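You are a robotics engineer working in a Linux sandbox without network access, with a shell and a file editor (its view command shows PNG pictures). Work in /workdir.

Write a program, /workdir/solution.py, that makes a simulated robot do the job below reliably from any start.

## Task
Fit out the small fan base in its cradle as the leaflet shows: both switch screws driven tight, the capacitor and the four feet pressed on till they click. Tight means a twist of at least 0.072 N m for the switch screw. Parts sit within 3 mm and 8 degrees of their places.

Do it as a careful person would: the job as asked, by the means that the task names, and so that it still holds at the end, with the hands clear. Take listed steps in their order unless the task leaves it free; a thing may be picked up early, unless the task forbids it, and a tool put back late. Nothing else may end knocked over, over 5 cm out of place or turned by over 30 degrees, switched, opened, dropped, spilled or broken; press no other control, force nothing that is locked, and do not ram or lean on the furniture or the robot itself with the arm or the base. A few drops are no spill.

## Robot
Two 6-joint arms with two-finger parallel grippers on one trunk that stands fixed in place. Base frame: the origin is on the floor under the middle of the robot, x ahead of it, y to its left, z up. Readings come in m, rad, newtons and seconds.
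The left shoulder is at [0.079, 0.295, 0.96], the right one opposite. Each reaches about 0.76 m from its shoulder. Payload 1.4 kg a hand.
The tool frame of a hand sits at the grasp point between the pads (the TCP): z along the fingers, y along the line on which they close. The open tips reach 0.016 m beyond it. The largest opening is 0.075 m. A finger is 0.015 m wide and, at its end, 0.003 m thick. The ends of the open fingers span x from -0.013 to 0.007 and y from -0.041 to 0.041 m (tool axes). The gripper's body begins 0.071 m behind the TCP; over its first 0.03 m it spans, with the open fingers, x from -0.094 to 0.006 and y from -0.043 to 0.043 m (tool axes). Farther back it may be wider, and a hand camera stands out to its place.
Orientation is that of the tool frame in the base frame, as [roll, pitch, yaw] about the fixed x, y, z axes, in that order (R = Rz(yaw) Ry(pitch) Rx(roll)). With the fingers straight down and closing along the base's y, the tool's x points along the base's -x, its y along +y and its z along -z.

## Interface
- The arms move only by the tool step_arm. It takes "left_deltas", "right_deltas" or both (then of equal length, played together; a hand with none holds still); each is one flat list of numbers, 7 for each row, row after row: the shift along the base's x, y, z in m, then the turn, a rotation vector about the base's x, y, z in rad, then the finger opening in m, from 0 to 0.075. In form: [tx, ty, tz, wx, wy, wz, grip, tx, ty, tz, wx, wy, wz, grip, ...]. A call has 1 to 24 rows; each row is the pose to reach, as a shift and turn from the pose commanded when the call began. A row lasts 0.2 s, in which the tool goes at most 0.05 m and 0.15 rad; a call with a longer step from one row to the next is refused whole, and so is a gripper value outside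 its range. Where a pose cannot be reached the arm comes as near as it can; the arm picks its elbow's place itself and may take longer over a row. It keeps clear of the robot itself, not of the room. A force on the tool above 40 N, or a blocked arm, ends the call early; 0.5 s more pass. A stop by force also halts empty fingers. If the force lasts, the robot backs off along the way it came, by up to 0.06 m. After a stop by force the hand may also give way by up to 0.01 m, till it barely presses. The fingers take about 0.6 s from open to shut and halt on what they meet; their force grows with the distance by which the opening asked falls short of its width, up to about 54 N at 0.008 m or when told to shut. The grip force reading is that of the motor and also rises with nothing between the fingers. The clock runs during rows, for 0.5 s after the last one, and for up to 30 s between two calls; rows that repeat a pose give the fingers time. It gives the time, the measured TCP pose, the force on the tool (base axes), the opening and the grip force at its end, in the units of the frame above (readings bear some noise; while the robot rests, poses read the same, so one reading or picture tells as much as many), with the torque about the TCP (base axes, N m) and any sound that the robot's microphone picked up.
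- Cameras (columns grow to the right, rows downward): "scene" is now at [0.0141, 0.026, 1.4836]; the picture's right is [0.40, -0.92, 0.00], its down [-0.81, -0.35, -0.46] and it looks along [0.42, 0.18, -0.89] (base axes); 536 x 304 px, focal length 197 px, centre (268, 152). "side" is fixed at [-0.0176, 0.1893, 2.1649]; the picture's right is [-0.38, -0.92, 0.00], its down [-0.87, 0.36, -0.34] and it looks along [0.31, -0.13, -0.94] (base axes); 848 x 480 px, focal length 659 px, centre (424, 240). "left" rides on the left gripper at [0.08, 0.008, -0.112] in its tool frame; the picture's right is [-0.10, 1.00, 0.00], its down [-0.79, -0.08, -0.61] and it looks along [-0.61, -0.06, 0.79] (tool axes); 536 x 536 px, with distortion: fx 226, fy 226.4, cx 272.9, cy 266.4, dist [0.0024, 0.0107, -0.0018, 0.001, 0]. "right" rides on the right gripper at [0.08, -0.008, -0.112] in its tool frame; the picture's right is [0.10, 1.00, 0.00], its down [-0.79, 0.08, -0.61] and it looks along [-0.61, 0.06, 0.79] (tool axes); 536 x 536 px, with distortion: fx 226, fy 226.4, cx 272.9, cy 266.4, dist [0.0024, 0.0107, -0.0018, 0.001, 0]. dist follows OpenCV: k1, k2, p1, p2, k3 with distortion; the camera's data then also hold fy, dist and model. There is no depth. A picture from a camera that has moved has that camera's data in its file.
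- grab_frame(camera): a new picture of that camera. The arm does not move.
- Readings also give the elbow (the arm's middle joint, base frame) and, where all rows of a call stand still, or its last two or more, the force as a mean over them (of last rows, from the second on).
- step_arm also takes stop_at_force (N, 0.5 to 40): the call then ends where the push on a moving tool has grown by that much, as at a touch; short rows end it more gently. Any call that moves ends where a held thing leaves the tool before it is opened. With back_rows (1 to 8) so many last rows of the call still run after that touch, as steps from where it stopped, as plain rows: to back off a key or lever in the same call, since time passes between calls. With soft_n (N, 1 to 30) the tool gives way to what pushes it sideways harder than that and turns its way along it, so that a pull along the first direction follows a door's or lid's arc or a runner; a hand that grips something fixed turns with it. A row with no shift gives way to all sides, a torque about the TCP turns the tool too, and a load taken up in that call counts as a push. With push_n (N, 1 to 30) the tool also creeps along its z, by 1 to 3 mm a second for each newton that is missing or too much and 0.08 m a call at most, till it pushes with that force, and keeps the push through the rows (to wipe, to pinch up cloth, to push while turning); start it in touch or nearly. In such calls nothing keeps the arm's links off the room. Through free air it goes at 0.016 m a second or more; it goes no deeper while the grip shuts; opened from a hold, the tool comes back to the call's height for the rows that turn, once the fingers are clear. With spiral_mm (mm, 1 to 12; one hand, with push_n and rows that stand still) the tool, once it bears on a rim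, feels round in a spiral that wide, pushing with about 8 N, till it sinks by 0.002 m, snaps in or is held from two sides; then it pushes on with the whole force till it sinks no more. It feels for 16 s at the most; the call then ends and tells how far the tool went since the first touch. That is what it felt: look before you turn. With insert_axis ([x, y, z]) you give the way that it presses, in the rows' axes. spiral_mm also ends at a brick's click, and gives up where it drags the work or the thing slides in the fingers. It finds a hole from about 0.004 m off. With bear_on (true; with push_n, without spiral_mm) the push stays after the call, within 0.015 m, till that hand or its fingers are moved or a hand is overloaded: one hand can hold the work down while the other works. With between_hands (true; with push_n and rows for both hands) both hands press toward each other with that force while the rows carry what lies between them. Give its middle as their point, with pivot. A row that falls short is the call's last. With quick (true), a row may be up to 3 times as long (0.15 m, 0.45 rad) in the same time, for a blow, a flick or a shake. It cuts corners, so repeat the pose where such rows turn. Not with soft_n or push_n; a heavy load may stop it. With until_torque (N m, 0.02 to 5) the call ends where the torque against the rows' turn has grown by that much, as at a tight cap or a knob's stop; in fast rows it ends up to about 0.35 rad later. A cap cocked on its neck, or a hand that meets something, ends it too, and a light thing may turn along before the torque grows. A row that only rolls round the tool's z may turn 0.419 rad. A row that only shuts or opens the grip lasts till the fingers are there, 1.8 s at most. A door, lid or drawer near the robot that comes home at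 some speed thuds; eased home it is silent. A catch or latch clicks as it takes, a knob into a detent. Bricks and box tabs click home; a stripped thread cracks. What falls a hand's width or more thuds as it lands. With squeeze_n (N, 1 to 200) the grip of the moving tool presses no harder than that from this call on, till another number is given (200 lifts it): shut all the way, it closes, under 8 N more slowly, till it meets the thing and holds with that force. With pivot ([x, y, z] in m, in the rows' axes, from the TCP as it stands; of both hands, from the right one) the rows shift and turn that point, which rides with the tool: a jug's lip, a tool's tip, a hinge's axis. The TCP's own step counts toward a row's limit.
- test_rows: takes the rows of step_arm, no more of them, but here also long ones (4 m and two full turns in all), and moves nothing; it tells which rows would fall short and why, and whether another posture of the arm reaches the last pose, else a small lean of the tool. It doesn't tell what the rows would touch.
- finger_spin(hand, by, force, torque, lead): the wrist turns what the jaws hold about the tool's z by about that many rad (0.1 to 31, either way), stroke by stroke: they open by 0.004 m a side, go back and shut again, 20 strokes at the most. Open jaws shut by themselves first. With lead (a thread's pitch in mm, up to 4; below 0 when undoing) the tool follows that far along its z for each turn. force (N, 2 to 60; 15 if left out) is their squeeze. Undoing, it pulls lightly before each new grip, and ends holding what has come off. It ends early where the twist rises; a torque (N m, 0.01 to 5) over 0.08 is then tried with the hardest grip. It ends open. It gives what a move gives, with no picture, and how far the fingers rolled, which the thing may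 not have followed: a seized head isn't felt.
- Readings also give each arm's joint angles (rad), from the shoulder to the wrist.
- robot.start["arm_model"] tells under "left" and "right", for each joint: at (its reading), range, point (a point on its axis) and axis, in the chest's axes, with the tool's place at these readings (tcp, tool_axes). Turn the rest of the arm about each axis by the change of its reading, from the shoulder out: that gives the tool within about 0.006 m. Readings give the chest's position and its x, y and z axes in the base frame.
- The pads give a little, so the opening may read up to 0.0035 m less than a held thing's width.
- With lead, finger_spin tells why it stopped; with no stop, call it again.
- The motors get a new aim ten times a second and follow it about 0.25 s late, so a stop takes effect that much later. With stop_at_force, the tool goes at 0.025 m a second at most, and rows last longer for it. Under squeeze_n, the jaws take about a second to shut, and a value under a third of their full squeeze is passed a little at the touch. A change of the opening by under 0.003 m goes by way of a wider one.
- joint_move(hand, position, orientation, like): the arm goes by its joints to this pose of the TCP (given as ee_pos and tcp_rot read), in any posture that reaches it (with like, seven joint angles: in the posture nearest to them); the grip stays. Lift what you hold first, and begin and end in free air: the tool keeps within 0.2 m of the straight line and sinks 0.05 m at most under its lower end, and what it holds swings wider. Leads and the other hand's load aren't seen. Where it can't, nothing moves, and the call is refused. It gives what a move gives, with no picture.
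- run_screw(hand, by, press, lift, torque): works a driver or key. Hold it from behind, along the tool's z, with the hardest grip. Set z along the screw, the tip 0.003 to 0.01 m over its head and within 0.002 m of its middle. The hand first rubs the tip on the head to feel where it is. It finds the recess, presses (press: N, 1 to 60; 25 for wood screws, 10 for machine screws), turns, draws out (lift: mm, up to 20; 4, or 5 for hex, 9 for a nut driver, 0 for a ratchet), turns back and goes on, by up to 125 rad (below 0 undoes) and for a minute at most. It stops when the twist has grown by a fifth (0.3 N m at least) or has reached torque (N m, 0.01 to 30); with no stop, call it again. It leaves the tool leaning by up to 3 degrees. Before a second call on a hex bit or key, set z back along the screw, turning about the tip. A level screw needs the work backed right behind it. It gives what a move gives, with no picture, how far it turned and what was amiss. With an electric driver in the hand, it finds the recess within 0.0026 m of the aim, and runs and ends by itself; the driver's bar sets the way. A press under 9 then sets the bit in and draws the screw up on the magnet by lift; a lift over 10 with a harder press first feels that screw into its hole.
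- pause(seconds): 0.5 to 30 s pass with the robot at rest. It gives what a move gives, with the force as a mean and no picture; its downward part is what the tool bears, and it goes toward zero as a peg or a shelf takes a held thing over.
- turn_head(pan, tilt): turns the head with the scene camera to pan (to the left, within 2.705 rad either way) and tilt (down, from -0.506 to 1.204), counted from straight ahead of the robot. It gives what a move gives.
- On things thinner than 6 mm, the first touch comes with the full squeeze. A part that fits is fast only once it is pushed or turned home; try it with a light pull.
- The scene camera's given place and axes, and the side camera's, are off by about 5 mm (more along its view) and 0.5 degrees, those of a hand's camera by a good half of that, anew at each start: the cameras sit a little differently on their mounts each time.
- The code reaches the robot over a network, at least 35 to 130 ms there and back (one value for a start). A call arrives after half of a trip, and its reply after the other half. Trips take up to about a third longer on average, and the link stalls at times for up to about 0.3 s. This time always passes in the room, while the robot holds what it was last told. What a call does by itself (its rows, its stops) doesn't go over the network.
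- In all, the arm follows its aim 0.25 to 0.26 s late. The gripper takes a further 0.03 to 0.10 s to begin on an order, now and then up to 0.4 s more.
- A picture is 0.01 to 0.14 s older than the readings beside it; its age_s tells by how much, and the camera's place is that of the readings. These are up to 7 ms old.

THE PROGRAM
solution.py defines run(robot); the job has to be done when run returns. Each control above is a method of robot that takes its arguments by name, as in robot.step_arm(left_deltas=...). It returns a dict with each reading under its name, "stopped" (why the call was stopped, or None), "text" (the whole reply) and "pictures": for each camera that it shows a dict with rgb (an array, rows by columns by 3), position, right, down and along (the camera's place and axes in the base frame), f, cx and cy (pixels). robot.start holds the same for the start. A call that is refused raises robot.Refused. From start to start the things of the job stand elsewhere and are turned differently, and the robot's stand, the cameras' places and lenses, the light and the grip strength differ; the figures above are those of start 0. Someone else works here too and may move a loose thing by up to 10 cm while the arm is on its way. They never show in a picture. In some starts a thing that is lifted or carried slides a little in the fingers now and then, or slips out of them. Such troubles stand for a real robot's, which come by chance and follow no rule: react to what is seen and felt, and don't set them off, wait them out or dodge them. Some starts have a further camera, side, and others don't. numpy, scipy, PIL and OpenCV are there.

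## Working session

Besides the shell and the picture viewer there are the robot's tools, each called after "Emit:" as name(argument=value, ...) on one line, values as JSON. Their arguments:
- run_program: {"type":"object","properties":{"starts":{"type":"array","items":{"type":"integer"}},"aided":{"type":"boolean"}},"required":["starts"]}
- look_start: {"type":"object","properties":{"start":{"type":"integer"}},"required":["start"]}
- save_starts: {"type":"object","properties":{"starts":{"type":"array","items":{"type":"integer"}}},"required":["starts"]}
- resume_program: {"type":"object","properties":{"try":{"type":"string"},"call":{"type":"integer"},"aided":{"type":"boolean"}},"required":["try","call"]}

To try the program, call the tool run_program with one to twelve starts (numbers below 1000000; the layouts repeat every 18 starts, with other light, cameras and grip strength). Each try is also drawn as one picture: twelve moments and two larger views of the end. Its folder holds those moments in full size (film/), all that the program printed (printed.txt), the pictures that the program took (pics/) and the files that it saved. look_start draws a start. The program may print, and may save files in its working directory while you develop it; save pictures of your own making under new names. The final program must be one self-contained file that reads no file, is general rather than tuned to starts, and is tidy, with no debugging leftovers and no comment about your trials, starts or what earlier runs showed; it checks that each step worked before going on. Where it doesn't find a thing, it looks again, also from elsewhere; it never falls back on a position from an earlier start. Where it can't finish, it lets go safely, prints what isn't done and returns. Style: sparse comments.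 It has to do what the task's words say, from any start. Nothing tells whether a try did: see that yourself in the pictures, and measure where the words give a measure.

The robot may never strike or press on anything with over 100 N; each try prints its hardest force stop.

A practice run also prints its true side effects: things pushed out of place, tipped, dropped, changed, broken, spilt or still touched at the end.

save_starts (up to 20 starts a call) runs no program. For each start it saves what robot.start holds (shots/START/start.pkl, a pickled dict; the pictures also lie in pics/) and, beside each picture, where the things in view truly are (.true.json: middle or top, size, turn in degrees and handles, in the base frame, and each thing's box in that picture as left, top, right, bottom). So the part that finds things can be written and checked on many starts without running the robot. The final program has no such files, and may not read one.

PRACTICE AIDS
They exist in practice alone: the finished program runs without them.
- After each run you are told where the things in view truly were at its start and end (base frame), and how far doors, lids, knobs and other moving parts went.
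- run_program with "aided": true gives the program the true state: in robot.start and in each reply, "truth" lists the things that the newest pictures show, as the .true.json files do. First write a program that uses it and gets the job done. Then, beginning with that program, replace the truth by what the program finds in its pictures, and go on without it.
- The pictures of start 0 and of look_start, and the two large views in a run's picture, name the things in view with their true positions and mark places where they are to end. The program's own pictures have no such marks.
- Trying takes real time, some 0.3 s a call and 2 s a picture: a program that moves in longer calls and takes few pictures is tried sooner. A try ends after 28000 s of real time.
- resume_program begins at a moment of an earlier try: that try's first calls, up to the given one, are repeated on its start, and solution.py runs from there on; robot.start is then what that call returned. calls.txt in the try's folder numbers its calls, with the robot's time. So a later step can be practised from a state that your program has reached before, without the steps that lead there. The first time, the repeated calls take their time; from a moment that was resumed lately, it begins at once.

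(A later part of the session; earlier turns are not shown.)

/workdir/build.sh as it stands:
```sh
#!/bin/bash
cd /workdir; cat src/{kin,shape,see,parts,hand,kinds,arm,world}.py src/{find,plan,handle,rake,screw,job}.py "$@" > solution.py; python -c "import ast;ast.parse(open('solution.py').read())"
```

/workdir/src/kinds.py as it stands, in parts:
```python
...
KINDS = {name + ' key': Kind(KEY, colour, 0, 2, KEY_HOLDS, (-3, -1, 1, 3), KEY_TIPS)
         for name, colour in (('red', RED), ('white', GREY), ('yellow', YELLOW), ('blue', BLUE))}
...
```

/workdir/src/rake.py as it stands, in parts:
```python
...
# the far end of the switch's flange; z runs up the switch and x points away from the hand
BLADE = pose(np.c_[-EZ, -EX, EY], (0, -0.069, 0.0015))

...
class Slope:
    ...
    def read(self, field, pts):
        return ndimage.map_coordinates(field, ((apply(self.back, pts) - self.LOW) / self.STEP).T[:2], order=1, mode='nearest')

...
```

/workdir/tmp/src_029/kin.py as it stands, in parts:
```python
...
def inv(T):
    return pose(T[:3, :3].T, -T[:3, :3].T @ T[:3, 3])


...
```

```bash
cd /workdir; cat src/screw.py src/job.py src/kinds.py; cat tmp/e.py; sed -n '/^def steps/,$p' src/devlog.py
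```

```text
# ---------------------------------------------------------------- driving the screws

def driver_grip(lean, height):
    return pose(rot(-EY * math.radians(lean)) @ DOWN, (0, 0, height * MM))


def sweep(bench, arm, G, at, lifts, but=None):
    """The longest run of turns, clockwise, through which the hand can hold the upright driver with its tip at the point."""
    yaws = math.atan2(*(at - arm.root)[1::-1]) + np.radians(np.arange(180, -181, -5))
    ok = np.ones(len(yaws), bool)
    for lift in lifts:
        tools = np.array([flat(*(at + EZ * lift), yaw) @ G for yaw in yaws])
        ok &= arm.reach(tools)[1] > 0.03
        if ok.any():
            ok[ok] = bench.room(arm, tools[ok], hand_balls(23, arm.side), but=but, alone=True) > 0.005
    names = ndimage.label(ok)[0]
    return yaws[names == np.bincount(names[ok]).argmax()] if ok.any() else yaws[:0]


def handle_end(view, T):
    """How far along its axis the driver is from T, by the lower end of its yellow handle; None if that does not show."""
    eye = apply(inv(T), view.T[:3, 3])
    front, s = unit(eye * (1, 1, 0)), np.arange(-25, 25, 0.25) * MM
    pts = [front * 0.0063 + np.cross(EZ, front) * u + np.outer(0.060 + s, EZ) for u in (-0.0015, 0, 0.0015)]
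    c = view.colours(view.project(apply(T, np.vstack(pts)))).reshape(3, -1, 3).mean(0)
    yellow = (c[:, :2].min(1) - c[:, 2]) / (c.max(1) + 20)
    k = np.argmin(np.cumsum(yellow - 0.42))
    if not 16 < k < len(s) - 16 or yellow[k:k + 16].mean() < 0.45:
        return None
    return s[k - 8 + np.argmax(ndimage.gaussian_filter1d(c[:, :2].min(1) - c[:, 2], 2, order=1)[k - 8:k + 9])]


class Stand:
    """A hole that the driver can stand in: in its block, or in a post of the base while it changes hands."""

    def __init__(self, top, depth, play, block=None):
        self.own, self.depth, self.play, self.block = np.array(top), depth, play, block

    def top(self, bench):
        return apply(self.block.T if self.block else bench.base, self.own)

    def yaws(self, bench, arm, G, driver):
        return sweep(bench, arm, G, self.top(bench), (-self.depth, 0.008), driver)

    def look(self, bench, arm):
        view = bench.look(arm)
        if self.block:
            unhide(view, self.block.T)
            first = self.block.T
            starts = [shifted(first, np.r_[d, 0] * 0.004) for d in ((0, 0), *COMPASS[::4])]
            fit = best_fit(view, TOOL_BLOCK, starts, lying(self.block.kind, first, 0.003, 0.03), first, (5, 4, 3, 2, 1.5, 1.5))
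            say('  block', 'share %.2f n %d base %.2f' % (fit.share, fit.count, view.share), (fit.T - first)[:3, 3] * 1e3, pic=(view, TOOL_BLOCK, fit.T))
            if fit.share > 0.45:
                self.block.T = fit.T
            view.hiders.append((TOOL_BLOCK, self.block.T, 0))
        return view


def middle(yaws):
    return yaws[len(yaws) // 2]


class Driving:
    """Turns the screws by swinging the hand round the upright driver, a quarter turn at a time."""
    GRIPS = [(lean, height) for lean in (20, 30, 40, 48, 56, 63, 70) for height in (82, 100)]
    ASIDES = [(0, 0), (0, 0), (2.5, 0), (-2.5, 0), (0, 2), (0, -2), (5, 0), (-5, 0), (2.5, 2), (-2.5, -2), (2.5, -2), (-2.5, 2)]
    STROKE, HEAD, RECESS = math.radians(112), 0.016, 0.0028

    def __init__(self, bench):
        self.bench, self.arm = bench, None
        self.driver, block = (next((t for t in bench.things if t.name == name), None) for name in ('driver', 'tool block'))
        if self.driver is None or block is None:
            raise Trouble('the driver or its block is not to be found')
        self.block, self.posts = Stand((0, 0, 0.046), 0.04, 0.001, block), [Stand(np.r_[at, POST] * MM, 0.02, 0.0007) for at in POSTS[2:]]
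        self.stand, self.home = self.block, yaw_of(self.driver.T)

    def facing(self):
        """The held driver's pose in the tool frame, turned about its axis so that x points away from the hand."""
        x = self.driver.held[2, :3]
        return self.driver.held @ flat(0, 0, 0, math.atan2(x[1], x[0]))

    def tip(self):
        return (self.arm.tool() @ self.driver.held)[:3, 3]

    def tool(self, tip, yaw):
        return flat(*tip, yaw) @ inv(self.facing())

    def see(self, stand=None):
        view = stand.look(self.bench, self.arm) if stand else self.bench.look(self.arm)
        slide = handle_end(view, view.load)
        if slide is not None:
            self.driver.held = self.driver.held @ pose(None, EZ * slide)
        if slide is None or abs(slide) > 0.001: say('  slide', slide)
        self.view = view
        return view

    def swing(self, point):
        """Turn the driver about its handle, as it does in the pads, so that its tip lies on the upright line through the point."""
        d = apply(inv(self.arm.tool() @ self.driver.held), np.r_[point[:2], self.tip()[2]]) / 0.11
        self.driver.held = self.driver.held @ pose(None, EZ * 0.11) @ pose(rot((d[1], -d[0], 0))) @ pose(None, -EZ * 0.11)

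    def sight(self, view, stand, wide):
        """Find how the driver leans in its stand."""
        driver, top = self.driver, stand.top(self.bench)
        unhide(view, driver.T)
        hinge = pose(None, EZ * (top[2] - driver.T[2, 3]))
        prior = pose(driver.T[:3, :3], top) @ inv(hinge)
        A = adjoint(inv(hinge))
        stiff = A.T @ np.diag(1 / np.square([stand.play, stand.play, 0.001] + [0.1 if wide else 0.015] * 2 + [1e-3])) @ A
        leans = [(0, 0)] + ([d * r for r, n in ((0.06, 3), (0.12, 2), (0.18, 1)) for d in COMPASS[::n]] if wide else list(COMPASS[::4] * 0.03))
        fit = best_fit(view, DRIVER, [prior @ hinge @ pose(rot((*d, 0))) @ inv(hinge) for d in leans], stiff, prior, (6, 4, 3, 2, 1.5, 1.5))
        say('  sight', 'share %.2f n %d' % (fit.share, fit.count), 'lean', fit.T[:2, 2] * 1e3, 'tip z %.1f' % (fit.T[2, 3] * 1e3), tru('screwdriver'), pic=(view, DRIVER, fit.T))
        if fit.share > 0.35:
            driver.T = fit.T
        return fit.share > 0.35

    def take(self, arm, G, yaw):
        bench, driver, stand = self.bench, self.driver, self.stand
        bench.park(bench.other(arm))

        def at(back):
            """The closing pads set it upright between them; along them the hand goes by how it leans."""
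            top, turn = stand.top(bench), flat(0, 0, 0, yaw)
            lean = pose(rot(EY * math.asin(driver.T[:3, 2] @ turn[:3, 0])))
            return pose(None, top) @ turn @ lean @ pose(None, EZ * (driver.T[2, 3] - top[2])) @ G @ pose(None, -EZ * back)

        def watched(back):
            self.sight(stand.look(bench, arm), stand, False)
            return at(back)

        arm.grip = OPEN
        if not (bench.face(arm, stand.top(bench) + EZ * 0.05, 0.22) and self.sight(stand.look(bench, arm), stand, True)):
            raise Trouble('the driver is not in its stand')
        bench.go(arm, arm.solve(at(0.05))[0])
        arm.follow([arm.solve(watched(0.025))[0], arm.solve(at(0))[0]], pace=0.4)
        off = arm.settle(lambda: watched(0), leeway(flat(0, 0, 0, yaw)[:3, :3], (2, 1.3, 2), (20, 25, 50)), tries=6)
        arm.fingers(0)
        say('take driver', arm.name, 'off %.1f gap %.1f' % (off, arm.gap * 1e3), tru('screwdriver'))
        if not 0.017 < arm.gap < 0.026:
            arm.fingers(OPEN)
            back_off(bench, arm, driver, 0.06)
            raise Trouble('the driver is not gripped')
        stand.look(bench, arm)
        slip = untwist(inv(at(0)) @ arm.tool())
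        driver.held = inv(G @ twist(slip * (1, 0, 1, 0, 1, 0))) @ flat(0, 0, 0, yaw_of(driver.T) - yaw)
        depth, start = stand.top(bench)[2] - driver.T[2, 3], arm.tool()
        driver.T, driver.width, arm.load, self.arm, self.stand = None, 0.0234, driver, arm, None
        axis = (start @ driver.held)[:3, 2]
        arm.follow([arm.solve(shifted(start, axis * s))[0] for s in np.linspace(0, depth + 0.015, 6)[1:]], pace=0.3)
        view = self.see()
        unhide(view, view.load)
        T = view.tool @ self.facing()
        fit = fit_edges(DRIVER, T, [view], [3e-4, 0.002, 3e-4, 0.02, 0.002, 0.001], (5, 4, 3, 2, 1.5, 1.5))
        say('  in hand', 'share %.2f' % fit.share, untwist(inv(T) @ fit.T) * 1e3, 'grip', untwist(G @ self.facing()) * 1e3, tru('screwdriver'), pic=(view, DRIVER, fit.T))
        if fit.share > 0.4:
            driver.held = inv(view.tool) @ fit.T @ inv(self.facing()) @ driver.held

    def hover(self, point, yaw, stand=None):
        arm, tool = self.arm, self.tool(point, yaw)
        self.bench.go(arm, self.bench.raised(arm, arm.solve(tool)[0], 0.03))
        self.see(stand)
        arm.follow([arm.solve(self.tool(point + EZ * 0.008, yaw))[0]], pace=0.3)

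    def point(self, where, yaw, fine, stand=None):
        def watched():
            self.see(stand)
            return self.tool(where(), yaw)

        n = len(self.arm.dbg)
        off = aim(self.arm, watched, self.driver.held[:3, 3], 0.005, fine, 30, 70, 6)
        say(' point %.1f n %d q2 %.2f' % (off, len(self.arm.dbg) - n, self.arm.q[2]), (self.tip() - where()) * 1e3)
        return off

    def put(self, stand, yaw):
        bench, arm, driver = self.bench, self.arm, self.driver
        self.hover(stand.top(bench), yaw, stand)

        def depth():
            self.see(stand)
            say('  depth', (self.tip() - stand.top(bench)) * 1e3, tru('screwdriver'))
            return (stand.top(bench) - self.tip())[2]

        for aside in ((0, 0), (3, 0), (-3, 0), (0, 2.5), (0, -2.5), (5.5, 0), (-5.5, 0), (8, 0), (-8, 0)):
            aside = apply(flat(0, 0, 0, yaw), (*aside, 0)) * MM
            for _ in range(3):
                if self.point(lambda: stand.top(bench) + aside, yaw, 1.0, stand) < 2:
                    break
                arm.follow([arm.solve(self.tool(stand.top(bench) + EZ * z, yaw))[0] for z in (0.02, 0.008)], pace=0.3)
            arm.dip((self.tip() - stand.top(bench))[2] + 0.007)
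            arm.shake([arm.q, arm.solve(self.tool(stand.top(bench) + aside - EZ * 0.009, yaw))[0]], [0.9] * 4, -EZ * 2, driver.held[:3, 3])
            if depth() > 0.005:
                break
            arm.follow([arm.solve(self.tool(stand.top(bench) + EZ * 0.008, yaw))[0]], pace=0.3)
        else:
            raise Trouble('the driver does not go into its stand')
        self.swing(stand.top(bench))
        deep = (stand.top(bench) - self.tip())[2]
        while deep < 0.04:
            path = [arm.solve(self.tool(stand.top(bench) - EZ * (deep + s), yaw))[0] for s in (0.006, 0.012)]
            arm.shake([arm.q] + path, [0.8] * 4, -EZ * 1.5, driver.held[:3, 3])
            before, deep = deep, depth()
            if deep < before + 0.003:
                break
        arm.shake([arm.q], [0.6] * 2)
        T, tool = arm.tool() @ driver.held, arm.tool()
        driver.T, driver.held, arm.load, self.arm, self.stand = flat(*(stand.top(bench) - EZ * deep), yaw_of(T)), None, None, None, stand
        arm.fingers(OPEN)
        arm.follow([arm.solve(tool @ pose(None, -EZ * s))[0] for s in (0.02, 0.04, 0.06)], pace=0.4)
        say('stood', 'deep %.1f' % (deep * 1e3), 'yaw off home %.0f' % math.degrees(wrap(yaw_of(T) - self.home)), tru('screwdriver'))

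    def turns(self, arm, G, seat):
        return sweep(self.bench, arm, G, apply(self.bench.base @ seat.T, EZ * self.HEAD), (-0.007, 0.007), self.driver)

    def ready(self, arm, G, seat, creep=0.0):
        """How much more than a stroke the hand can swing at the screw, also after the driver has crept in the pads."""
        leans = [G @ pose(rot(EY * a)) for a in {0, creep}]
        return min(np.ptp(yaws) if len(yaws) else 0 for yaws in (self.turns(arm, H, seat) for H in leans)) - self.STROKE

    def grips(self):
        return [(arm, driver_grip(lean, height), abs(lean - 45) / 30 + abs(height - 100) / 30) for arm in self.bench.arms for lean, height in self.GRIPS]

    def fetch(self, seats):
        """Get the driver into a hand that can turn the first of the screws, by way of a post if need be."""
        bench, driver = self.bench, self.driver
        for arm in bench.arms:
            arm.fix = np.eye(4)
        options = []
        for arm, G, cost in self.grips():
            spare = [self.ready(arm, G, seat, -0.1) for seat in seats]
            if spare[0] > 0:
                options.append((cost + sum(3 * (s <= 0) - min(max(s, 0), 0.5) for s in spare), arm, G))
        if self.stand is self.block:
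            direct = [(cost, arm, G, self.block.yaws(bench, arm, G, driver)) for cost, arm, G in options]
            direct = [option for option in direct if len(option[3]) > 2]
            if direct:
                _, arm, G, yaws = min(direct, key=lambda o: o[0])
                say('direct', arm.name, np.degrees(math.acos(-G[2, 2])), G[2, 3], np.degrees(yaws[[0, -1]]))
                return self.take(arm, G, middle(yaws))
            first = [(cost - 0.05 * min(12, len(yaws), max(len(p.yaws(bench, arm, G, driver)) for p in self.posts)) * 5, arm, G, yaws)
                     for arm, G, cost in self.grips() for yaws in [self.block.yaws(bench, arm, G, driver)] if len(yaws)]
            if not first:
                raise Trouble('the driver is out of reach')
            _, arm, G, yaws = min(first, key=lambda o: o[0])
            say('first', arm.name, np.degrees(math.acos(-G[2, 2])), G[2, 3], np.degrees(yaws[[0, -1]]))
            self.take(arm, G, middle(yaws))
        ways = []
        for post in self.posts if self.arm else [self.stand]:
            puts = post.yaws(bench, self.arm, inv(self.facing()), driver) if self.arm else np.zeros(9)
            for cost, arm, G in sorted(options, key=lambda o: o[0])[:6] if len(puts) else []:
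                yaws = post.yaws(bench, arm, G, driver)
                if len(yaws):
                    ways.append((cost + 5 / len(puts) + 5 / len(yaws), post, middle(puts), arm, G, middle(yaws)))
        if not ways:
            raise Trouble('no hand can turn the screw')
        _, post, put, arm, G, yaw = min(ways, key=lambda w: w[0])
        say('relay', post.own * 1e3, arm.name, np.degrees(math.acos(-G[2, 2])), G[2, 3])
        if self.arm:
            self.put(post, put)
        self.take(arm, G, yaw)

    def put_back(self):
        """Stand the driver in its block, turned as it was found."""
        bench, driver = self.bench, self.driver

        def edge(yaws):
            return 1 / np.minimum(np.arange(len(yaws)) + 1, len(yaws) - np.arange(len(yaws))) ** 2

        for last in (False, True):
            arm, G = self.arm, inv(self.facing())
            arm.fix = np.eye(4)
            ahead = yaw_of(G @ driver.held) - self.home
            yaws = self.block.yaws(bench, arm, G, driver)
            cost = (wrap(yaws + ahead) / 0.15) ** 2 + edge(yaws)
            if len(yaws) and (last or cost.min() < 3):
                return self.put(self.block, yaws[cost.argmin()])
            ways = []
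            for other, H, own in self.grips():
                c = self.block.yaws(bench, other, H, driver)
                for post in self.posts if len(c) else []:
                    a, b = post.yaws(bench, arm, G, driver), post.yaws(bench, other, H, driver)
                    if len(a) and len(b):
                        (A, B, C), (ea, eb, ec) = np.ix_(a, b, c), np.ix_(edge(a), edge(b), edge(c))
                        cost = (wrap(A + ahead - B + C) / 0.15) ** 2 + 3 * (ea + eb + ec)
                        i, j, _ = np.unravel_index(cost.argmin(), cost.shape)
                        ways.append((cost.min() + own, post, a[i], other, H, b[j]))
            if last or not ways:
                break
            _, post, put, other, H, yaw = min(ways, key=lambda w: w[0])
            say('relay back', post.own * 1e3, other.name, np.degrees(math.acos(-H[2, 2])), H[2, 3])
            self.put(post, put)
            self.take(other, H, yaw)
        raise Trouble('the driver cannot be put back')

    def draw_out(self, top, back):
        """A bit that is still wound up in a tight screw would lift the base with it, so it is turned back first."""
        arm = self.arm
        for _ in range(4):
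            if back:
                arm.shake([arm.q, arm.solve(self.tool(self.tip(), yaw_of(arm.tool() @ self.facing()) + back))[0]], [0.8] * 4)
            low, tool, deep = arm.q, arm.tool(), top - self.tip()[2]
            arm.follow([arm.solve(shifted(tool, EZ * z))[0] for z in (0.002, deep + 0.008)], pace=0.5)
            if back:
                self.see()
                say(' drawn', (self.tip()[2] - top) * 1e3, (arm.tool() - tool)[:3, 3] * 1e3, arm.fix[:3, 3] * 1e3, tru('fan base'))
            if not back or self.tip()[2] > top:
                return
            arm.follow([low], pace=0.3)
            self.see()
            back = 0.06

    def tighten(self, seat, seats):
        """The tip's height tells whether it is in the recess and whether the screw goes down; the twist tells when it is tight."""
        bench, driver = self.bench, self.driver
        head = apply(bench.base @ seat.T, EZ * self.HEAD)
        top, misses, tights, levels, twists, end = head, 0, 0, [], [], None
        for stroke in range(self.MOST):
            if self.arm is None or self.ready(self.arm, inv(self.facing()), seat) < -0.1:
                self.fetch(seats)
                levels, twists, end = [], [], None
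            arm = self.arm
            yaws = self.turns(arm, inv(self.facing()), seat)
            span = min(self.STROKE, np.ptp(yaws))
            if end is None:
                end = middle(yaws) - span / 2
                self.hover(top, end + span)
            end = np.clip(end, yaws[-1], yaws[0] - span)
            now = end + wrap(yaw_of(arm.tool() @ self.facing()) - end - span / 2) + span / 2
            arm.follow([arm.solve(self.tool(top + EZ * 0.008, yaw))[0] for yaw in np.linspace(now, end + span, 8)[1:]])
            aside = np.array(self.ASIDES[misses % len(self.ASIDES)]) * MM

            def place(yaw, z):
                return apply(flat(head[0], head[1], z, yaw), (*aside, 0))

            if self.point(lambda: place(end + span, top[2]), end + span, 0.9) > 3:
                continue
            arm.dip(self.tip()[2] - top[2] + 0.006)
            self.see()
            level, felt, tight = self.tip()[2], [], False
            say(' dip', stroke, (self.tip() - top) * 1e3, 'aside', aside * 1e3)
            for piece in range(3 * (level > top[2] - 0.0072)):
                path = np.linspace(end + span * (1 - piece / 3), end + span * (2 - piece) / 3, 4)[1:]
                arm.follow([arm.solve(self.tool(place(yaw, level), yaw))[0] for yaw in path], force=-EZ * (5 if stroke < 15 else 7), at=driver.held[:3, 3])
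                felt.append(arm.reply[arm.name + '_ft_torque'][2])
                tight = felt[-1] > (np.median(twists, 0)[piece] + 0.21 if len(twists) > 2 else 0.4)
                if tight:
                    break
            self.see()
            sunk = top[2] - self.tip()[2]
            say(' end', stroke, (arm.tool() @ self.facing())[:3, :3].T @ (self.tip() - head) * 1e3, 'sunk %.1f' % (sunk * 1e3), 'felt', felt, 'lean %.0f' % math.degrees(math.acos(-driver.held[2, 2])),
                [(c[0][2], c[1]) for c in tru('screw', head)], pic=(self.view, SCREW, shifted(bench.base @ seat.T, top - head)) if stroke % 6 == 0 else None)
            engaged = felt and (0.0015 if levels else -0.002) < sunk < 0.0075 and np.linalg.norm((self.tip() - head)[:2]) < 0.008
            if engaged:
                levels.append(self.tip()[2])
                twists += [felt] * (len(felt) == 3)
                top = np.r_[head[:2], np.clip(top[2] - (sunk - self.RECESS) * 0.6, head[2] - 0.009, head[2] + 0.002)]
            stalled = len(levels) > 7 and np.mean(levels[-8:-5]) - np.mean(levels[-3:]) < 0.0003
            if engaged and not (stalled and aside.any()):
                self.swing(head)
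            misses = misses + 1 if stalled or not engaged else 0
            tights = tights + 1 if tight and engaged else 0
            self.draw_out(top[2], 0.2 * tight)
            if tights > (0 if top[2] < head[2] - 0.003 else 2):
                say('TIGHT', stroke, 'down %.1f' % ((head - top)[2] * 1e3))
                seat.fast = True
                return
            if misses > len(self.ASIDES) and not levels:
                break
        if self.MOST < 40: return
        raise Trouble('a switch screw is not tight')

    MOST = 60

    def run(self, seats):
        try:
            for k, seat in enumerate(seats):
                self.tighten(seat, seats[k:])
        except Dropped:
            self.arm.load = self.arm = None
            raise
        finally:
            if self.arm:
                self.put_back()


# ---------------------------------------------------------------- the job

def job(bench):
    survey(bench)
    for seat in SEATS[:7]:
        fit_part(bench, seat)
    Driving(bench).run(SEATS[5:7])
    for seat in SEATS[7:11]:
        fit_part(bench, seat)
    bring_feet_round(bench)
    for seat in SEATS[11:]:
        fit_part(bench, seat)


def let_go(bench, arm):
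    """Lay down what the hand holds and take it clear."""
    arm.anchor()
    if bench.rig and bench.room(arm, arm.tool(), alone=True)[0] < 0.01:
        back_off(bench, arm)
    if arm.load:
        put_aside(bench, arm)
    bench.park(arm)


def run(robot):
    bench = Bench(robot)
    for step in [job] + [functools.partial(let_go, arm=arm) for arm in bench.arms]:
        try:
            step(bench)
        except Exception as trouble:
            print('Stopped:', trouble)
    left = ['fit the ' + seat.name for seat in SEATS if not seat.done]
    left += ['tighten a screw' for seat in SEATS if seat.name == 'screw' and not seat.fast]
    left += ['make the %s click' % seat.name for seat in SEATS if seat.clicks and seat.done and not seat.fast]
    print('Not done: ' + ', '.join(left) if left else 'All parts are fitted.')


# ---------------------------------------------------------------- how the parts look, lie and can be held

BENCH, MAT, GREY, RED, YELLOW, BLUE, GREEN, WOOD, TEAL = range(9)
# log(red / green) and log(blue / green) of each colour, less those of the bench top
HUES = np.array([[0, 0], [-0.3, 0.09], [-0.085, 0.17], [0.6, 0.2], [0.08, -0.6], [-0.4, 0.65], [-0.45, -0.22], [0.18, -0.1], [-0.8, 0.32]])


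class Kind:
    """holds: (middle, closing axis, width, half the size of the faces held, cost). turns: how many turns about z leave it the same."""

    def __init__(self, shape, colour, shade, turns, holds=(), depths=(), tips=()):
        self.shape, self.colour, self.shade, self.holds, self.depths = shape, colour, shade, holds, depths
        self.turns = np.array([flat(0, 0, 0, 2 * math.pi * k / turns) for k in range(turns)])
        self.round, self.mass, self.ease, self.steepest = turns > 4, 0.0, 1.4, 1.0
        self.middle = (shape.hull.max(0) + shape.hull.min(0)) / 2
        self.rests = [self.resting(rot(np.radians(tip))) for tip in ((0, 0, 0), *tips)]
        self.blob, self.give = shape.hull[ConvexHull(shape.hull).vertices], np.array([1.0, 0.015])

    def off_shade(self, shade):
        return max(0, abs(shade - self.shade) - 0.22) if self.colour == GREY else 0

    def resting(self, R):
        at = R @ self.middle
        return pose(R, (-at[0], -at[1], -(self.shape.hull @ R[2]).min()))

    def grips(self):
        """The tool's poses in the part's frame, with the width held and a cost."""
        found, grid = [], np.array([(u, v) for u in np.linspace(-1, 1, 9) for v in np.linspace(-1, 1, 9)])
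        for point, axis, width, size, cost in self.holds:
            balls, hand = hand_balls(round(width + 2), 0), hand_shape(round(width + 2))
            up = EZ if axis[2] == 0 else EY
            along = np.cross(axis, up)
            face = grid * size @ np.array([along, up])
            for angle in np.radians(np.arange(0, 360, 6)):
                z = rot(axis * angle) @ -up
                R = np.c_[np.cross(axis, z), axis, z]
                for aside, depth in ((a, d) for a in (-3, 0.7, 4) for d in self.depths):
                    at = np.array([aside - max(depth, 0) / 3, 0, 16 - depth])
                    inside = pad_overlap((face @ R + at)[:, ::2])
                    G = pose(R, (np.array(point) - R @ at) * MM)
                    if inside.max() > 1.9 and (self.shape.depth(apply(G, balls[:, :3])) - balls[:, 3]).min() > 0.0005 \
                            and hand.depth(apply(inv(G), self.shape.skin)).min() > 0:
                        offset = np.average(face @ along, weights=inside.clip(0))
                        found.append((G, width * MM, cost + 2.5 * max(0, 1 - inside.max() / 5.5) ** 2 + (offset / 6) ** 2))
        return [np.array(column) for column in zip(*found)]


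def flat_holds(point, width, size):
    return [(point, EZ * k, width, size, 1) for k in (-1, 1)]


SIDES = [(90, 0, 0), (0, 90, 0), (180, 0, 0)]
KEY = key_shape()
KEY_HOLDS = [((0, 0, 20.2), EY, 11.7, (6.8, 5.7), 0), ((0, 0, 20.2), EX, 13.7, (5.8, 5.7), 0),
             ((0, 0, 7), EY, 16.2, (10, 5.5), 1), ((0, 0, 7), EX, 20.2, (8, 5.5), 1)]
KEY_TIPS = [(83, 0, 0), (105, 0, 0), (0, 83, 0), (0, 109, 0), (180, 0, 0)]
KINDS = {name + ' key': Kind(KEY, colour, 0, 2, KEY_HOLDS, (-3, -1, 1, 3), KEY_TIPS)
         for name, colour in (('red', RED), ('white', GREY), ('yellow', YELLOW), ('blue', BLUE))}
KINDS.update({
    'switch': Kind(SWITCH, GREY, -0.7, 2, [((0, y, 8), EX, 27.3, (9, 7.6), abs(y) / 40) for y in (0, -19, 19, -38, 38)]
                   + flat_holds((8, 0, 7.8), 15.6, (5, 15)), (-2, 1, 4), [(0, 90, 0), (0, 155, 0)]),
    'screw': Kind(SCREW, GREY, -0.15, 24, [((0, 0, 13.2), EY, 9, (0, 1.1), 0)], (1, 2, 3.5, 5), [(0, 80, 0), (0, 180, 0)]),
    'capacitor': Kind(capacitor_shape(), GREY, 0.1, 2, [((0, 0, 14.5), EX, 24, (15, 0), 0), ((0, 0, 16), EY, 42, (7, 8), 0)],
                      (-2, 1, 4, 6), [(0, 102, 0)]),
    'terminal': Kind(terminal_shape(), GREEN, 0, 2, [((0, 0, 7), EY, 32, (5.7, 6.8), 0), ((0, 0, 7), EX, 15.9, (13.8, 6.8), 0)]
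                     + flat_holds((0, 0, 7.4), 14.8, (5, 13)), (-3, 0, 3), SIDES),
    'weight': Kind(weight_shape(), GREY, -0.6, 2, [((0, 0, 9), EY, 44, (12.8, 9), 0), ((0, 0, 9), EX, 34, (17.8, 9), 0)]
                   + flat_holds((0, 0, 9), 18, (17, 22)), (-5, -2, 2), SIDES[:2]),
    'grommet': Kind(grommet_shape(), GREY, -1.1, 2, [((0, 0, 7.3), EX, 13.3, (11, 7.3), 0), ((0, 0, 7.3), EY, 22, (6.6, 7.3), 0)]
                    + flat_holds((0, 0, 7.3), 14.6, (6.6, 11)), (-4, -2, 0, 3), SIDES),
    'plate': Kind(plate_shape(), GREY, -0.7, 2, [((0, 0, 7.8), EX, 14, (24, 4.6), 0), ((0, 0, 7.8), EY, 48, (7, 4.6), 0.3)], (-2, -0.5, 1, 2.5)),
    'foot': Kind(FOOT, GREY, -0.2, 24, [((0, 0, 16.2), EY, 20, (0, 4.7), 0)], (-2, -0.5, 1, 2.5, 6), [(0, 58.7, 0), (0, 90, 0), (0, 180, 0)]),
    'driver': Kind(DRIVER, YELLOW, 0, 24, [((0, 0, z), EY, 23, (0, 12), 0) for z in (115, 95)], (12,), [(0, 96, 0)]),
    'parts block': Kind(PARTS_BLOCK, WOOD, 0, 2),
    'tool block': Kind(TOOL_BLOCK, WOOD, 0, 4),
})
KINDS['driver'].blob, KINDS['driver'].give = DRIVER.hull[DRIVER.hull[:, 2] > 0.059], np.array([1.0, 0.04])
KINDS['driver'].rests[0][2, 3] = 0.006
KINDS['plate'].rests[0][2, 3], KINDS['plate'].give = 0.010, np.array([4.0, 0.08])
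NUMBER = {'screw': 2, 'foot': 4}
KINDS['screw'].steepest = 0.8
KINDS['screw'].ease, KINDS['foot'].ease, KINDS['plate'].ease = 0.9, 1.1, 1.1
TODO={0:[4,5,6,11,12],1:[10,11,12,13,14,15],3:['B',11,12,13,14,15],4:[0,1,2,3,4,5,6],5:[4,5,6,8,11,12,13],7:[4,'B',11,12,13,14,15],10:[4,5,6,11,12,13,14],12:[0,1,2,3,4,7,8,9,10],9:[2,4,5,6,'D'],2:[4,5,'G'],14:[4,5,'G'],16:[4,5,6,'D']}
CAP=1150
def run(robot):
    robot=Spy(robot)
    try:
        W=Bench(robot);survey(W);patch(W);checkpoint(W,'survey')
        steps(W,TODO[START%18])
        for a in W.arms: W.park(a)
    except Enough: say('CAP')
    except Exception: trouble()
    finish(robot)
def steps(W,todo):
    for k in todo:
        t0=time.time()
        try:
            if k=='D':
                D=Driving(W);D.MOST=4;D.run(SEATS[5:7])
            elif k=='F':
                D=Driving(W);D.run(SEATS[5:7])
            elif k=='G':
                D=Driving(W);D.run(SEATS[5:6])
            elif k=='B': bring_feet_round(W)
            elif k=='R':
                D=Driving(W);D.fetch(SEATS[5:7]);D.put_back()
            else: fit_part(W,SEATS[k])
        except Exception:
            trouble()
            for a in W.arms:
                if a.load:
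                    t=a.load;a.load=None;t.T=None;t.fitted=True;W.park(a);a.fingers(OPEN)
            if not isinstance(k,str): SEATS[k].done=True
        say('STEP',k,'real %.0f s'%(time.time()-t0));checkpoint(W,str(k))
```

```bash
cd /workdir; cat tmp/st.py; ./build.sh src/devlog.py tmp/e.py; cat > tmp/g.py <<'E'
exec(open('/workdir/tmp/st.py').read())
G,w,own=KINDS['switch'].grips;B=inv(BLADE)@G
lean=np.degrees(np.arctan2(B[:,0,2],-B[:,2,2]))
print(len(G))
k=np.nonzero((abs(G[:,1,3])>0.025))[0]
print(np.round(np.c_[lean,B[:,1,1],B[:,0,3]*1e3,B[:,1,3]*1e3,B[:,2,3]*1e3,G[:,1,3]*1e3,G[:,2,3]*1e3,own][k][::6],1))
E
python tmp/g.py; grep -n "SWITCH" -A12 src/parts.py | head -50; grep -n "def switch_shape" -A14 src/parts.py
```

```text
import sys,glob,os
__name__='x'
for f in 'kin shape see parts hand kinds arm world find plan handle rake screw job devlog'.split():
    if os.path.exists(f'/workdir/src/{f}.py'): exec(open(f'/workdir/src/{f}.py').read())
def state(run,tag):
    return thaw(None,pickle.load(open(glob.glob(f'/workdir/runs/{run}/state_{tag}.pkl')[0],'rb')))
def log(run): return pickle.load(open(glob.glob(f'/workdir/runs/{run}/log.pkl')[0],'rb'))
2847
[[102.   -1.  -23.3 ... -26.7  24.8   1.5]
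 [114.   -1.  -22.7 ... -27.   24.2   1.2]
 [120.   -1.  -21.7 ... -28.6  23.2   1.4]
 ...
 [ 78.   -1.  -20.5 ...  44.4  22.    1.2]
 [ 78.   -1.  -21.9 ...  37.5  23.4   1.3]
 [ 84.   -1.  -21.5 ...  39.2  23.    1. ]]
116:BASE, CRADLE, SWITCH = base_shape(), cradle_shape(), switch_shape()
117-INSIDE = Shape().prism(rect(140, 190, 20), FLOOR, FLOOR + 20, edges='').done()
118-HOLES = Shape().prism(rect(21, 83, 0, (-34, 0)), FLOOR - 1, FLOOR, edges='').prism(disc(24, (44, 0)), FLOOR - 1, FLOOR, edges='').done()
119-DRIVER = turned(2, [(0, 1.2), (4, 5), (60, 5), (60, 13), (68, 18.5), (75, 19.5), (75, 23.4), (127.5, 23.4), (131.6, 15)], 16, (62, 140))
120-TOOL_BLOCK = Shape(2).prism(rect(60, 60), 0, 46).mark(disc(7, n=10), 46).done()
121-PARTS_BLOCK = Shape(4).prism(rect(80, 135), 0, 20).done()
122-FOOT = turned(1.5, [(0, 6), (11.5, 6), (11.5, 20), (21, 20), (24, 16.5)]).mark(disc(16.7, n=24), 24).done()
123-SCREW_PROFILE = [(0, 5), (12, 5), (12, 9), (14.3, 9), (16, 7)]
124-SCREW = turned(1, SCREW_PROFILE, 16)
42:def switch_shape():
43-    s = Shape(2).prism(rect(27.3, 91.5), 0.2, 15.6).prism(rect(18.2, 138, 3), 0, 3, edges='tB')
44-    return holes(holes(s, 5.85, 61, 3), 4.55, 50.5, 3).prism(rect(1.5, 72), 15.6, 22, edges='').done()
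45-
46-
47-def weight_shape():
48-    return holes(Shape(2).prism(rect(34, 44, 4.2), 0, 18), 5.65, 12, 18).done()
49-
50-
51-def terminal_shape():
52-    s = holes(Shape(1.5).prism(rect(15.9, 32, 2.2), 0, 13.8), 4.65, 8, 13.8)
53-    for at in [(x, y) for x in (-4, 4) for y in (-13, 0, 13)]:
54-        s.mark(disc(3.55, at, 8), 14.8)
55-    return s.done()
56-
```

```bash
cd /workdir; cat > tmp/g.py <<'E'
exec(open('/workdir/tmp/st.py').read())
np.set_printoptions(threshold=100000,linewidth=150)
G,w,own=KINDS['switch'].grips;B=inv(BLADE)@G
lean=np.degrees(np.arctan2(B[:,0,2],-B[:,2,2]))
k=np.nonzero((B[:,2,3]>0.09)&(B[:,1,1]>0.9))[0]
print(np.round(np.c_[lean,B[:,1,1],B[:,0,3]*1e3,B[:,1,3]*1e3,B[:,2,3]*1e3,G[:,1,3]*1e3,G[:,2,3]*1e3,own][k][::5],1))
k=np.nonzero((B[:,2,3]>0.09))[0];print(np.unique(np.round(B[k,1,1],1),return_counts=True)); print(np.unique(np.round(G[:,0,1],1),return_counts=True))
E
python tmp/g.py
```

```text
[]
(array([-1.]), array([709]))
(array([0., 1.]), array([ 370, 2477]))
```

```bash
cd /workdir; sed -i 's/BLADE = pose(np.c_\[-EZ, -EX, EY\], (0, -0.069, 0.0015))/BLADE = pose(np.c_[-EZ, EX, -EY], (0, 0.069, 0.0015))/' src/rake.py; python tmp/g.py | head -90
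```

```text
[[  90.     1.   -24.5    0.    92.   -23.    26.     1.1]
 [  84.     1.   -21.     0.    93.2  -24.2   22.5    1.3]
 [  78.     1.   -20.4    0.    94.7  -25.7   21.9    1.4]
 [  72.     1.   -18.1    0.    91.1  -22.1   19.6    0.8]
 [  66.     1.   -21.6    0.    91.1  -22.1   23.1    0.6]
 [  66.     1.   -18.7    0.    97.5  -28.5   20.2    1.6]
 [  60.     1.   -21.7    0.    97.6  -28.6   23.2    1.4]
 [  60.     1.   -15.6    0.    96.3  -27.3   17.1    1.3]
 [  54.     1.   -18.4    0.    97.1  -28.1   19.9    1.3]
 [  48.     1.   -21.9    0.    97.8  -28.8   23.4    1.2]
 [  48.     1.   -15.8    0.    95.6  -26.6   17.3    1. ]
 [  42.     1.   -19.     0.    96.9  -27.9   20.5    1. ]
 [  42.     1.   -15.6    0.   104.1  -35.1   17.1    2. ]
 [  36.     1.   -17.1    0.    95.2  -26.2   18.6    0.8]
 [  36.     1.   -12.4    0.   102.3  -33.3   13.9    1.7]
 [  30.     1.   -14.9    0.   103.9  -34.9   16.4    1.8]
 [  30.     1.   -10.2    0.    99.7  -30.7   11.7    1.3]
 [  24.     1.   -12.3    0.   101.9  -32.9   13.8    1.5]
 [  18.     1.   -14.9    0.   104.2  -35.2   16.4    1.8]
 [  18.     1.   -10.8    0.    99.2  -30.2   12.3    1.1]
 [  12.     1.   -12.9    0.   102.   -33.    14.4    1.4]
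 [  12.     1.    -6.3    0.   106.4  -37.4    7.8    2. ]
 [   6.     1.   -12.1    0.    99.5  -30.5   13.6    1.1]
 [   6.     1.    -4.4    0.   103.3  -34.3    5.9    1.5]
 [   0.     1.    -5.8    0.   106.   -37.     7.3    1.9]
 [   0.     1.    -3.8    0.   100.   -31.     5.3    1. ]
 [  -6.     1.    -4.6    0.   102.9  -33.9    6.1    1.4]
 [ -12.     1.    -5.7    0.   106.2  -37.2    7.2    2. ]
 [ -12.     1.    -4.6    0.    99.9  -30.9    6.1    1. ]
 [ -18.     1.    -5.     0.   103.3  -34.3    6.5    1.6]
 [ -18.     1.     2.9    0.   103.9  -34.9   -1.4    1.5]
 [ -24.     1.    -5.6    0.   100.7  -31.7    7.1    1.2]
 [ -24.     1.     3.     0.   100.2  -31.2   -1.5    0.9]
 [ -30.     1.     3.1    0.   103.2  -34.2   -1.6    1.5]
 [ -30.     1.     1.8    0.    97.1  -28.1   -0.3    0.6]
 [ -36.     1.     2.6    0.    99.9  -30.9   -1.1    1. ]
 [ -42.     1.     3.3    0.   103.4  -34.4   -1.8    1.7]
 [ -42.     1.     1.1    0.    97.3  -28.3    0.4    0.7]
 [ -48.     1.     2.4    0.   100.5  -31.5   -0.9    1.3]
 [ -48.     1.     9.6    0.    97.1  -28.1   -8.1    0.6]
 [ -54.     1.     0.7    0.    98.6  -29.6    0.8    1. ]
 [ -54.     1.     7.8    0.    93.9  -24.9   -6.3    0.5]
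 [ -60.     1.     9.4    0.    96.4  -27.4   -7.9    0.7]
 [ -60.     1.     5.2    0.    91.7  -22.7   -3.7    0.6]
 [ -66.     1.     7.4    0.    93.8  -24.8   -5.9    0.5]
 [ -72.     1.     9.7    0.    96.4  -27.4   -8.2    1. ]
 [ -72.     1.     4.7    0.    92.3  -23.3   -3.2    0.5]
 [ -78.     1.     8.2    0.    90.8  -21.8   -6.7    0.5]
 [ -90.     1.    11.5    0.    91.   -22.   -10.     0.5]
 [  96.     1.   -21.8    0.    90.1  -21.1   23.3    1. ]
 [  90.     1.   -21.5    0.   107.4  -38.4   23.     1.1]
 [  84.     1.   -24.7    0.   105.9  -36.9   26.2    1. ]
 [  84.     1.   -18.5    0.   107.6  -38.6   20.     1.1]
 [  78.     1.   -21.9    0.   106.9  -37.9   23.4    1. ]
 [  78.     1.   -23.3    0.   114.7  -45.7   24.8    1.9]
 [  72.     1.   -19.3    0.   106.6  -37.6   20.8    1. ]
 [  72.     1.   -19.6    0.   115.1  -46.1   21.1    2. ]
 [  66.     1.   -22.7    0.   115.   -46.    24.2    1.7]
 [  66.     1.   -16.4    0.   114.3  -45.3   17.9    1.8]
 [  60.     1.   -19.3    0.   114.8  -45.8   20.8    1.7]
 [  54.     1.   -22.8    0.   115.2  -46.2   24.3    1.5]
 [  54.     1.   -16.6    0.   113.5  -44.5   18.1    1.5]
 [  48.     1.   -19.9    0.   114.6  -45.6   21.4    1.4]
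 [  48.     1.   -17.2    0.   122.   -53.    18.7    2.4]
 [  42.     1.   -17.7    0.   113.   -44.    19.2    1.3]
 [  42.     1.   -13.8    0.   120.6  -51.6   15.3    2.2]
 [  36.     1.   -16.5    0.   122.   -53.    18.     2.2]
 [  36.     1.   -11.4    0.   118.3  -49.3   12.9    1.8]
 [  30.     1.   -13.7    0.   120.2  -51.2   15.2    2. ]
 [  24.     1.   -16.6    0.   122.2  -53.2   18.1    2.2]
 [  24.     1.   -12.     0.   117.7  -48.7   13.5    1.6]
 [  18.     1.   -14.3    0.   120.2  -51.2   15.8    1.8]
 [  18.     1.    -8.3    0.   125.4  -56.4    9.8    2.5]
 [  12.     1.   -13.2    0.   117.8  -48.8   14.7    1.6]
 [  12.     1.    -6.     0.   122.4  -53.4    7.5    2. ]
 [   6.     1.    -7.7    0.   125.   -56.     9.2    2.4]
 [   6.     1.    -5.1    0.   119.2  -50.2    6.6    1.6]
 [   0.     1.    -6.1    0.   122.   -53.     7.6    1.9]
 [  -6.     1.    -7.6    0.   125.2  -56.2    9.1    2.5]
 [  -6.     1.    -5.9    0.   119.   -50.     7.4    1.6]
 [ -12.     1.    -6.6    0.   122.4  -53.4    8.1    2. ]
 [ -12.     1.     1.2    0.   123.8  -54.8    0.3    2.1]
 [ -18.     1.    -6.9    0.   119.8  -50.8    8.4    1.7]
 [ -18.     1.     1.6    0.   120.1  -51.1   -0.1    1.5]
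 [ -24.     1.     1.5    0.   123.2  -54.2    0.     2.1]
 [ -24.     1.     0.8    0.   116.9  -47.9    0.7    1.1]
 [ -30.     1.     1.3    0.   119.8  -50.8    0.2    1.6]
 [ -36.     1.     1.7    0.   123.3  -54.3   -0.2    2.3]
 [ -36.     1.     0.     0.   117.1  -48.1    1.5    1.3]
 [ -42.     1.     1.1    0.   120.4  -51.4    0.4    1.8]Exception ignored on flushing sys.stdout:
BrokenPipeError: [Errno 32] Broken pipe
```

```bash
cd /workdir; (timeout 550 python tmp/rk.py 0 3 5 7 9 12 15 > tmp/rk1.txt 2>&1 &) ; timeout 550 python tmp/rk.py 1 4 6 8 11 13 16 > tmp/rk2.txt 2>&1; sleep 5; cat tmp/rk1.txt tmp/rk2.txt
```

```text
L 0 screw [ 130. -111.] switch [-139.  -26.]
   right 78 -7.8 [-135.    50.   180.     0.     0.     0.2  -80.6] -> [  95. -146.] grip 4.2 2s [('l', 66, -6.4), ('l', 78, -6.4), ('r', 66, -7.8), ('r', 78, -7.8)]
L 3 foot [103. -64.] switch [-123. -133.]
   right 78 -4.4 [-89.1  50.  165.    0.    1.    0.2 -55.9] -> [ 104. -114.] grip 2.1 2s [('l', 66, -3.3), ('l', 78, -0.9), ('r', 66, -4.0), ('r', 78, -4.4)]
L 5 terminal [ 124. -154.] switch [-159.  -85.]
   right 78 -7.8 [-120.1   40.  -180.     8.6    0.1    0.   -80. ] -> [ 104. -188.] grip inf 1s [('r', 66, -7.7), ('r', 78, -7.8)]
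   right 78 -8.0 [-135.1   70.   180.     0.     0.     0.   -88. ] -> [  54. -238.] grip 1.5 1s [('l', 78, 4.2), ('r', 66, -8.0), ('r', 78, -8.0)]
L 7 foot [ 123. -149.] switch [-158. -113.]
   right 78 -8.0 [-150.2   30.   180.     0.     0.     0.   -86.3] -> [  97. -164.] grip inf 2s [('l', 66, -6.6), ('l', 78, -7.2), ('r', 66, -7.9), ('r', 78, -8.0)]
   right 66 -2.8 [-165.2   10.   180.     0.     0.     0.   -27.7] -> [  87. -167.] grip inf 1s [('l', 66, -2.2), ('l', 78, -2.3), ('r', 66, -2.8), ('r', 78, -2.8)]
   none; left 269 []
L 7 foot [  69. -153.] switch [-158. -113.]
   right 78 -7.3 [-165.2   50.   180.     0.     0.7    0.   -80.2] -> [  21. -166.] grip inf 1s [('l', 66, -6.8), ('l', 78, -7.3), ('r', 66, -7.3), ('r', 78, -7.3)]
   left 66 -5.3 [ 164.8   50.  -180.     0.     0.     0.   -53.3] -> [ -28. -153.] grip inf 2s [('l', 66, -5.3), ('l', 78, -5.3), ('r', 66, -5.3), ('r', 78, -5.3)]
   left 66 -5.0 [179.8  50.  180.    0.    0.    0.  -49.8] -> [ -78. -152.] grip 0.4 2s [('l', 66, -5.0), ('l', 78, -5.0), ('r', 66, -5.0), ('r', 78, -5.0)]
L 9 yellow key [-102.  -39.] switch [-153.  -25.]
   right 66 0.4 [104.9  70.  -45.    8.6   3.9   0.2 -36.9] -> [-120.   28.] grip 0.4 1s [('l', 66, 4.3), ('r', 66, 0.4), ('r', 78, 0.5)]
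L 12 blue key [109.  72.] switch [-129.  -69.]
   left 78 -7.7 [  90.6   70.  -165.     0.     0.3    0.   -82.3] -> [108. 142.] grip 1.0 1s [('l', 66, -7.4), ('l', 78, -7.7)]
L 15 weight [120. -20.] switch [-164.   14.]
   right 66 -2.0 [ 90.1  70.  -30.    8.6   1.5   1.  -44.4] -> [120.  50.] grip inf 0s [('l', 66, -1.2), ('l', 78, 0.5), ('r', 66, -2.0), ('r', 78, -1.4)]
   left 78 -4.1 [  90.1   70.  -150.     0.     1.4    0.   -54.6] -> [120. 120.] grip inf 0s [('l', 66, -4.1), ('l', 78, -4.1)]
   left 78 -0.7 [ 105.1   20.  -165.     0.     0.3    0.   -10.6] -> [114. 139.] grip inf 0s [('l', 66, -0.6), ('l', 78, -0.7)]
   none; left 287 []
L 1 grommet [ 96. 129.] switch [-171.  -66.]
   left 66 -7.3 [ 150.6   70.  -180.     0.     0.7    0.   -89. ] -> [ 35. 163.] grip 0.6 2s [('l', 66, -7.3), ('l', 78, -7.3)]
L 4 red key [131. 113.] switch [-122.  -13.]
   left 78 -3.1 [ 136.5   40.  -180.     0.     0.     0.3  -34.4] -> [102. 141.] grip 1.9 1s [('l', 66, -3.1), ('l', 78, -3.1)]
L 4 yellow key [117. -65.] switch [-122.  -13.]
   right 66 -5.6 [ 76.5  70.  -15.    0.    0.3   0.  -59.5] -> [133.   3.] grip inf 1s [('l', 66, -4.7), ('l', 78, -0.1), ('r', 66, -5.6), ('r', 78, -5.4)]
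   left 78 -3.9 [106.5  70.  180.    0.    0.    0.  -39.1] -> [113.  70.] grip 4.1 1s [('l', 66, -3.7), ('l', 78, -3.9), ('r', 66, -1.2), ('r', 78, -0.8)]
L 6 screw [125. -74.] switch [-147.  250.]
   right 66 -4.7 [-106.4   50.   165.     8.6    0.5    0.1  -52.6] -> [ 111. -122.] grip 2.3 3s [('l', 66, -3.4), ('l', 78, -3.7), ('r', 66, -4.7), ('r', 78, -4.7)]
L 8 weight [  87. -172.] switch [-224. -143.]
   right 78 -6.0 [-74.2  50.  150.   -8.6   1.5   0.2 -76.9] -> [ 101. -220.] grip inf 1s [('l', 66, -5.0), ('l', 78, 1.1), ('r', 66, -5.2), ('r', 78, -6.0)]
   right 66 -7.0 [-134.2   70.   180.     0.     0.     0.   -70.3] -> [  52. -270.] grip 1.6 1s [('l', 66, -3.9), ('l', 78, -2.3), ('r', 66, -7.0), ('r', 78, -6.9)]
L 11 foot [121. -12.] switch [-145.  -72.]
   left 66 -2.0 [  90.9   50.  -165.     8.6    0.5    0.1  -25.6] -> [120.  38.] grip inf 1s [('l', 66, -2.0), ('l', 78, -1.5), ('r', 66, -0.6), ('r', 78, -0.4)]
   none; left 144 []
L 13 yellow key [ 98. 134.] switch [-141.  -78.]
   left 66 -8.0 [ 165.7   70.  -180.     0.     0.     0.   -80. ] -> [ 30. 152.] grip 1.4 1s [('l', 66, -8.0), ('l', 78, -8.0)]
L 13 weight [ 106. -163.] switch [-141.  -78.]
   right 78 -8.0 [-134.3   50.   180.     0.     0.     0.   -90.4] -> [  71. -198.] grip 2.3 1s [('l', 66, -4.8), ('l', 78, -4.8), ('r', 66, -7.9), ('r', 78, -8.0)]
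L 13 screw [107. -47.] switch [-141.  -78.]
   left 66 -0.2 [ 105.7   30.  -135.    -8.6    3.2    1.   -44.2] -> [ 99. -18.] grip inf 1s [('l', 66, -0.2), ('r', 78, 0.6)]
   left 66 -4.2 [  90.7   50.  -150.     0.     2.     1.4  -76.7] -> [98. 32.] grip inf 1s [('l', 66, -4.2)]
   left 78 3.4 [  90.7   10.  -135.   -17.2    4.3    0.4  -13.3] -> [98. 42.] grip inf 1s [('l', 66, 3.6), ('l', 78, 3.4)]
   none; left 257 [0, 15, 30, 45, 60, 75, 90, -15]
L 16 screw [138. -50.] switch [-147.  -58.]
   right 66 -4.8 [-89.6  50.  165.    8.6   0.5   0.1 -54.2] -> [ 138. -100.] grip 2.7 1s [('l', 66, -2.6), ('l', 78, -3.0), ('r', 66, -4.8), ('r', 78, -4.8)]
```

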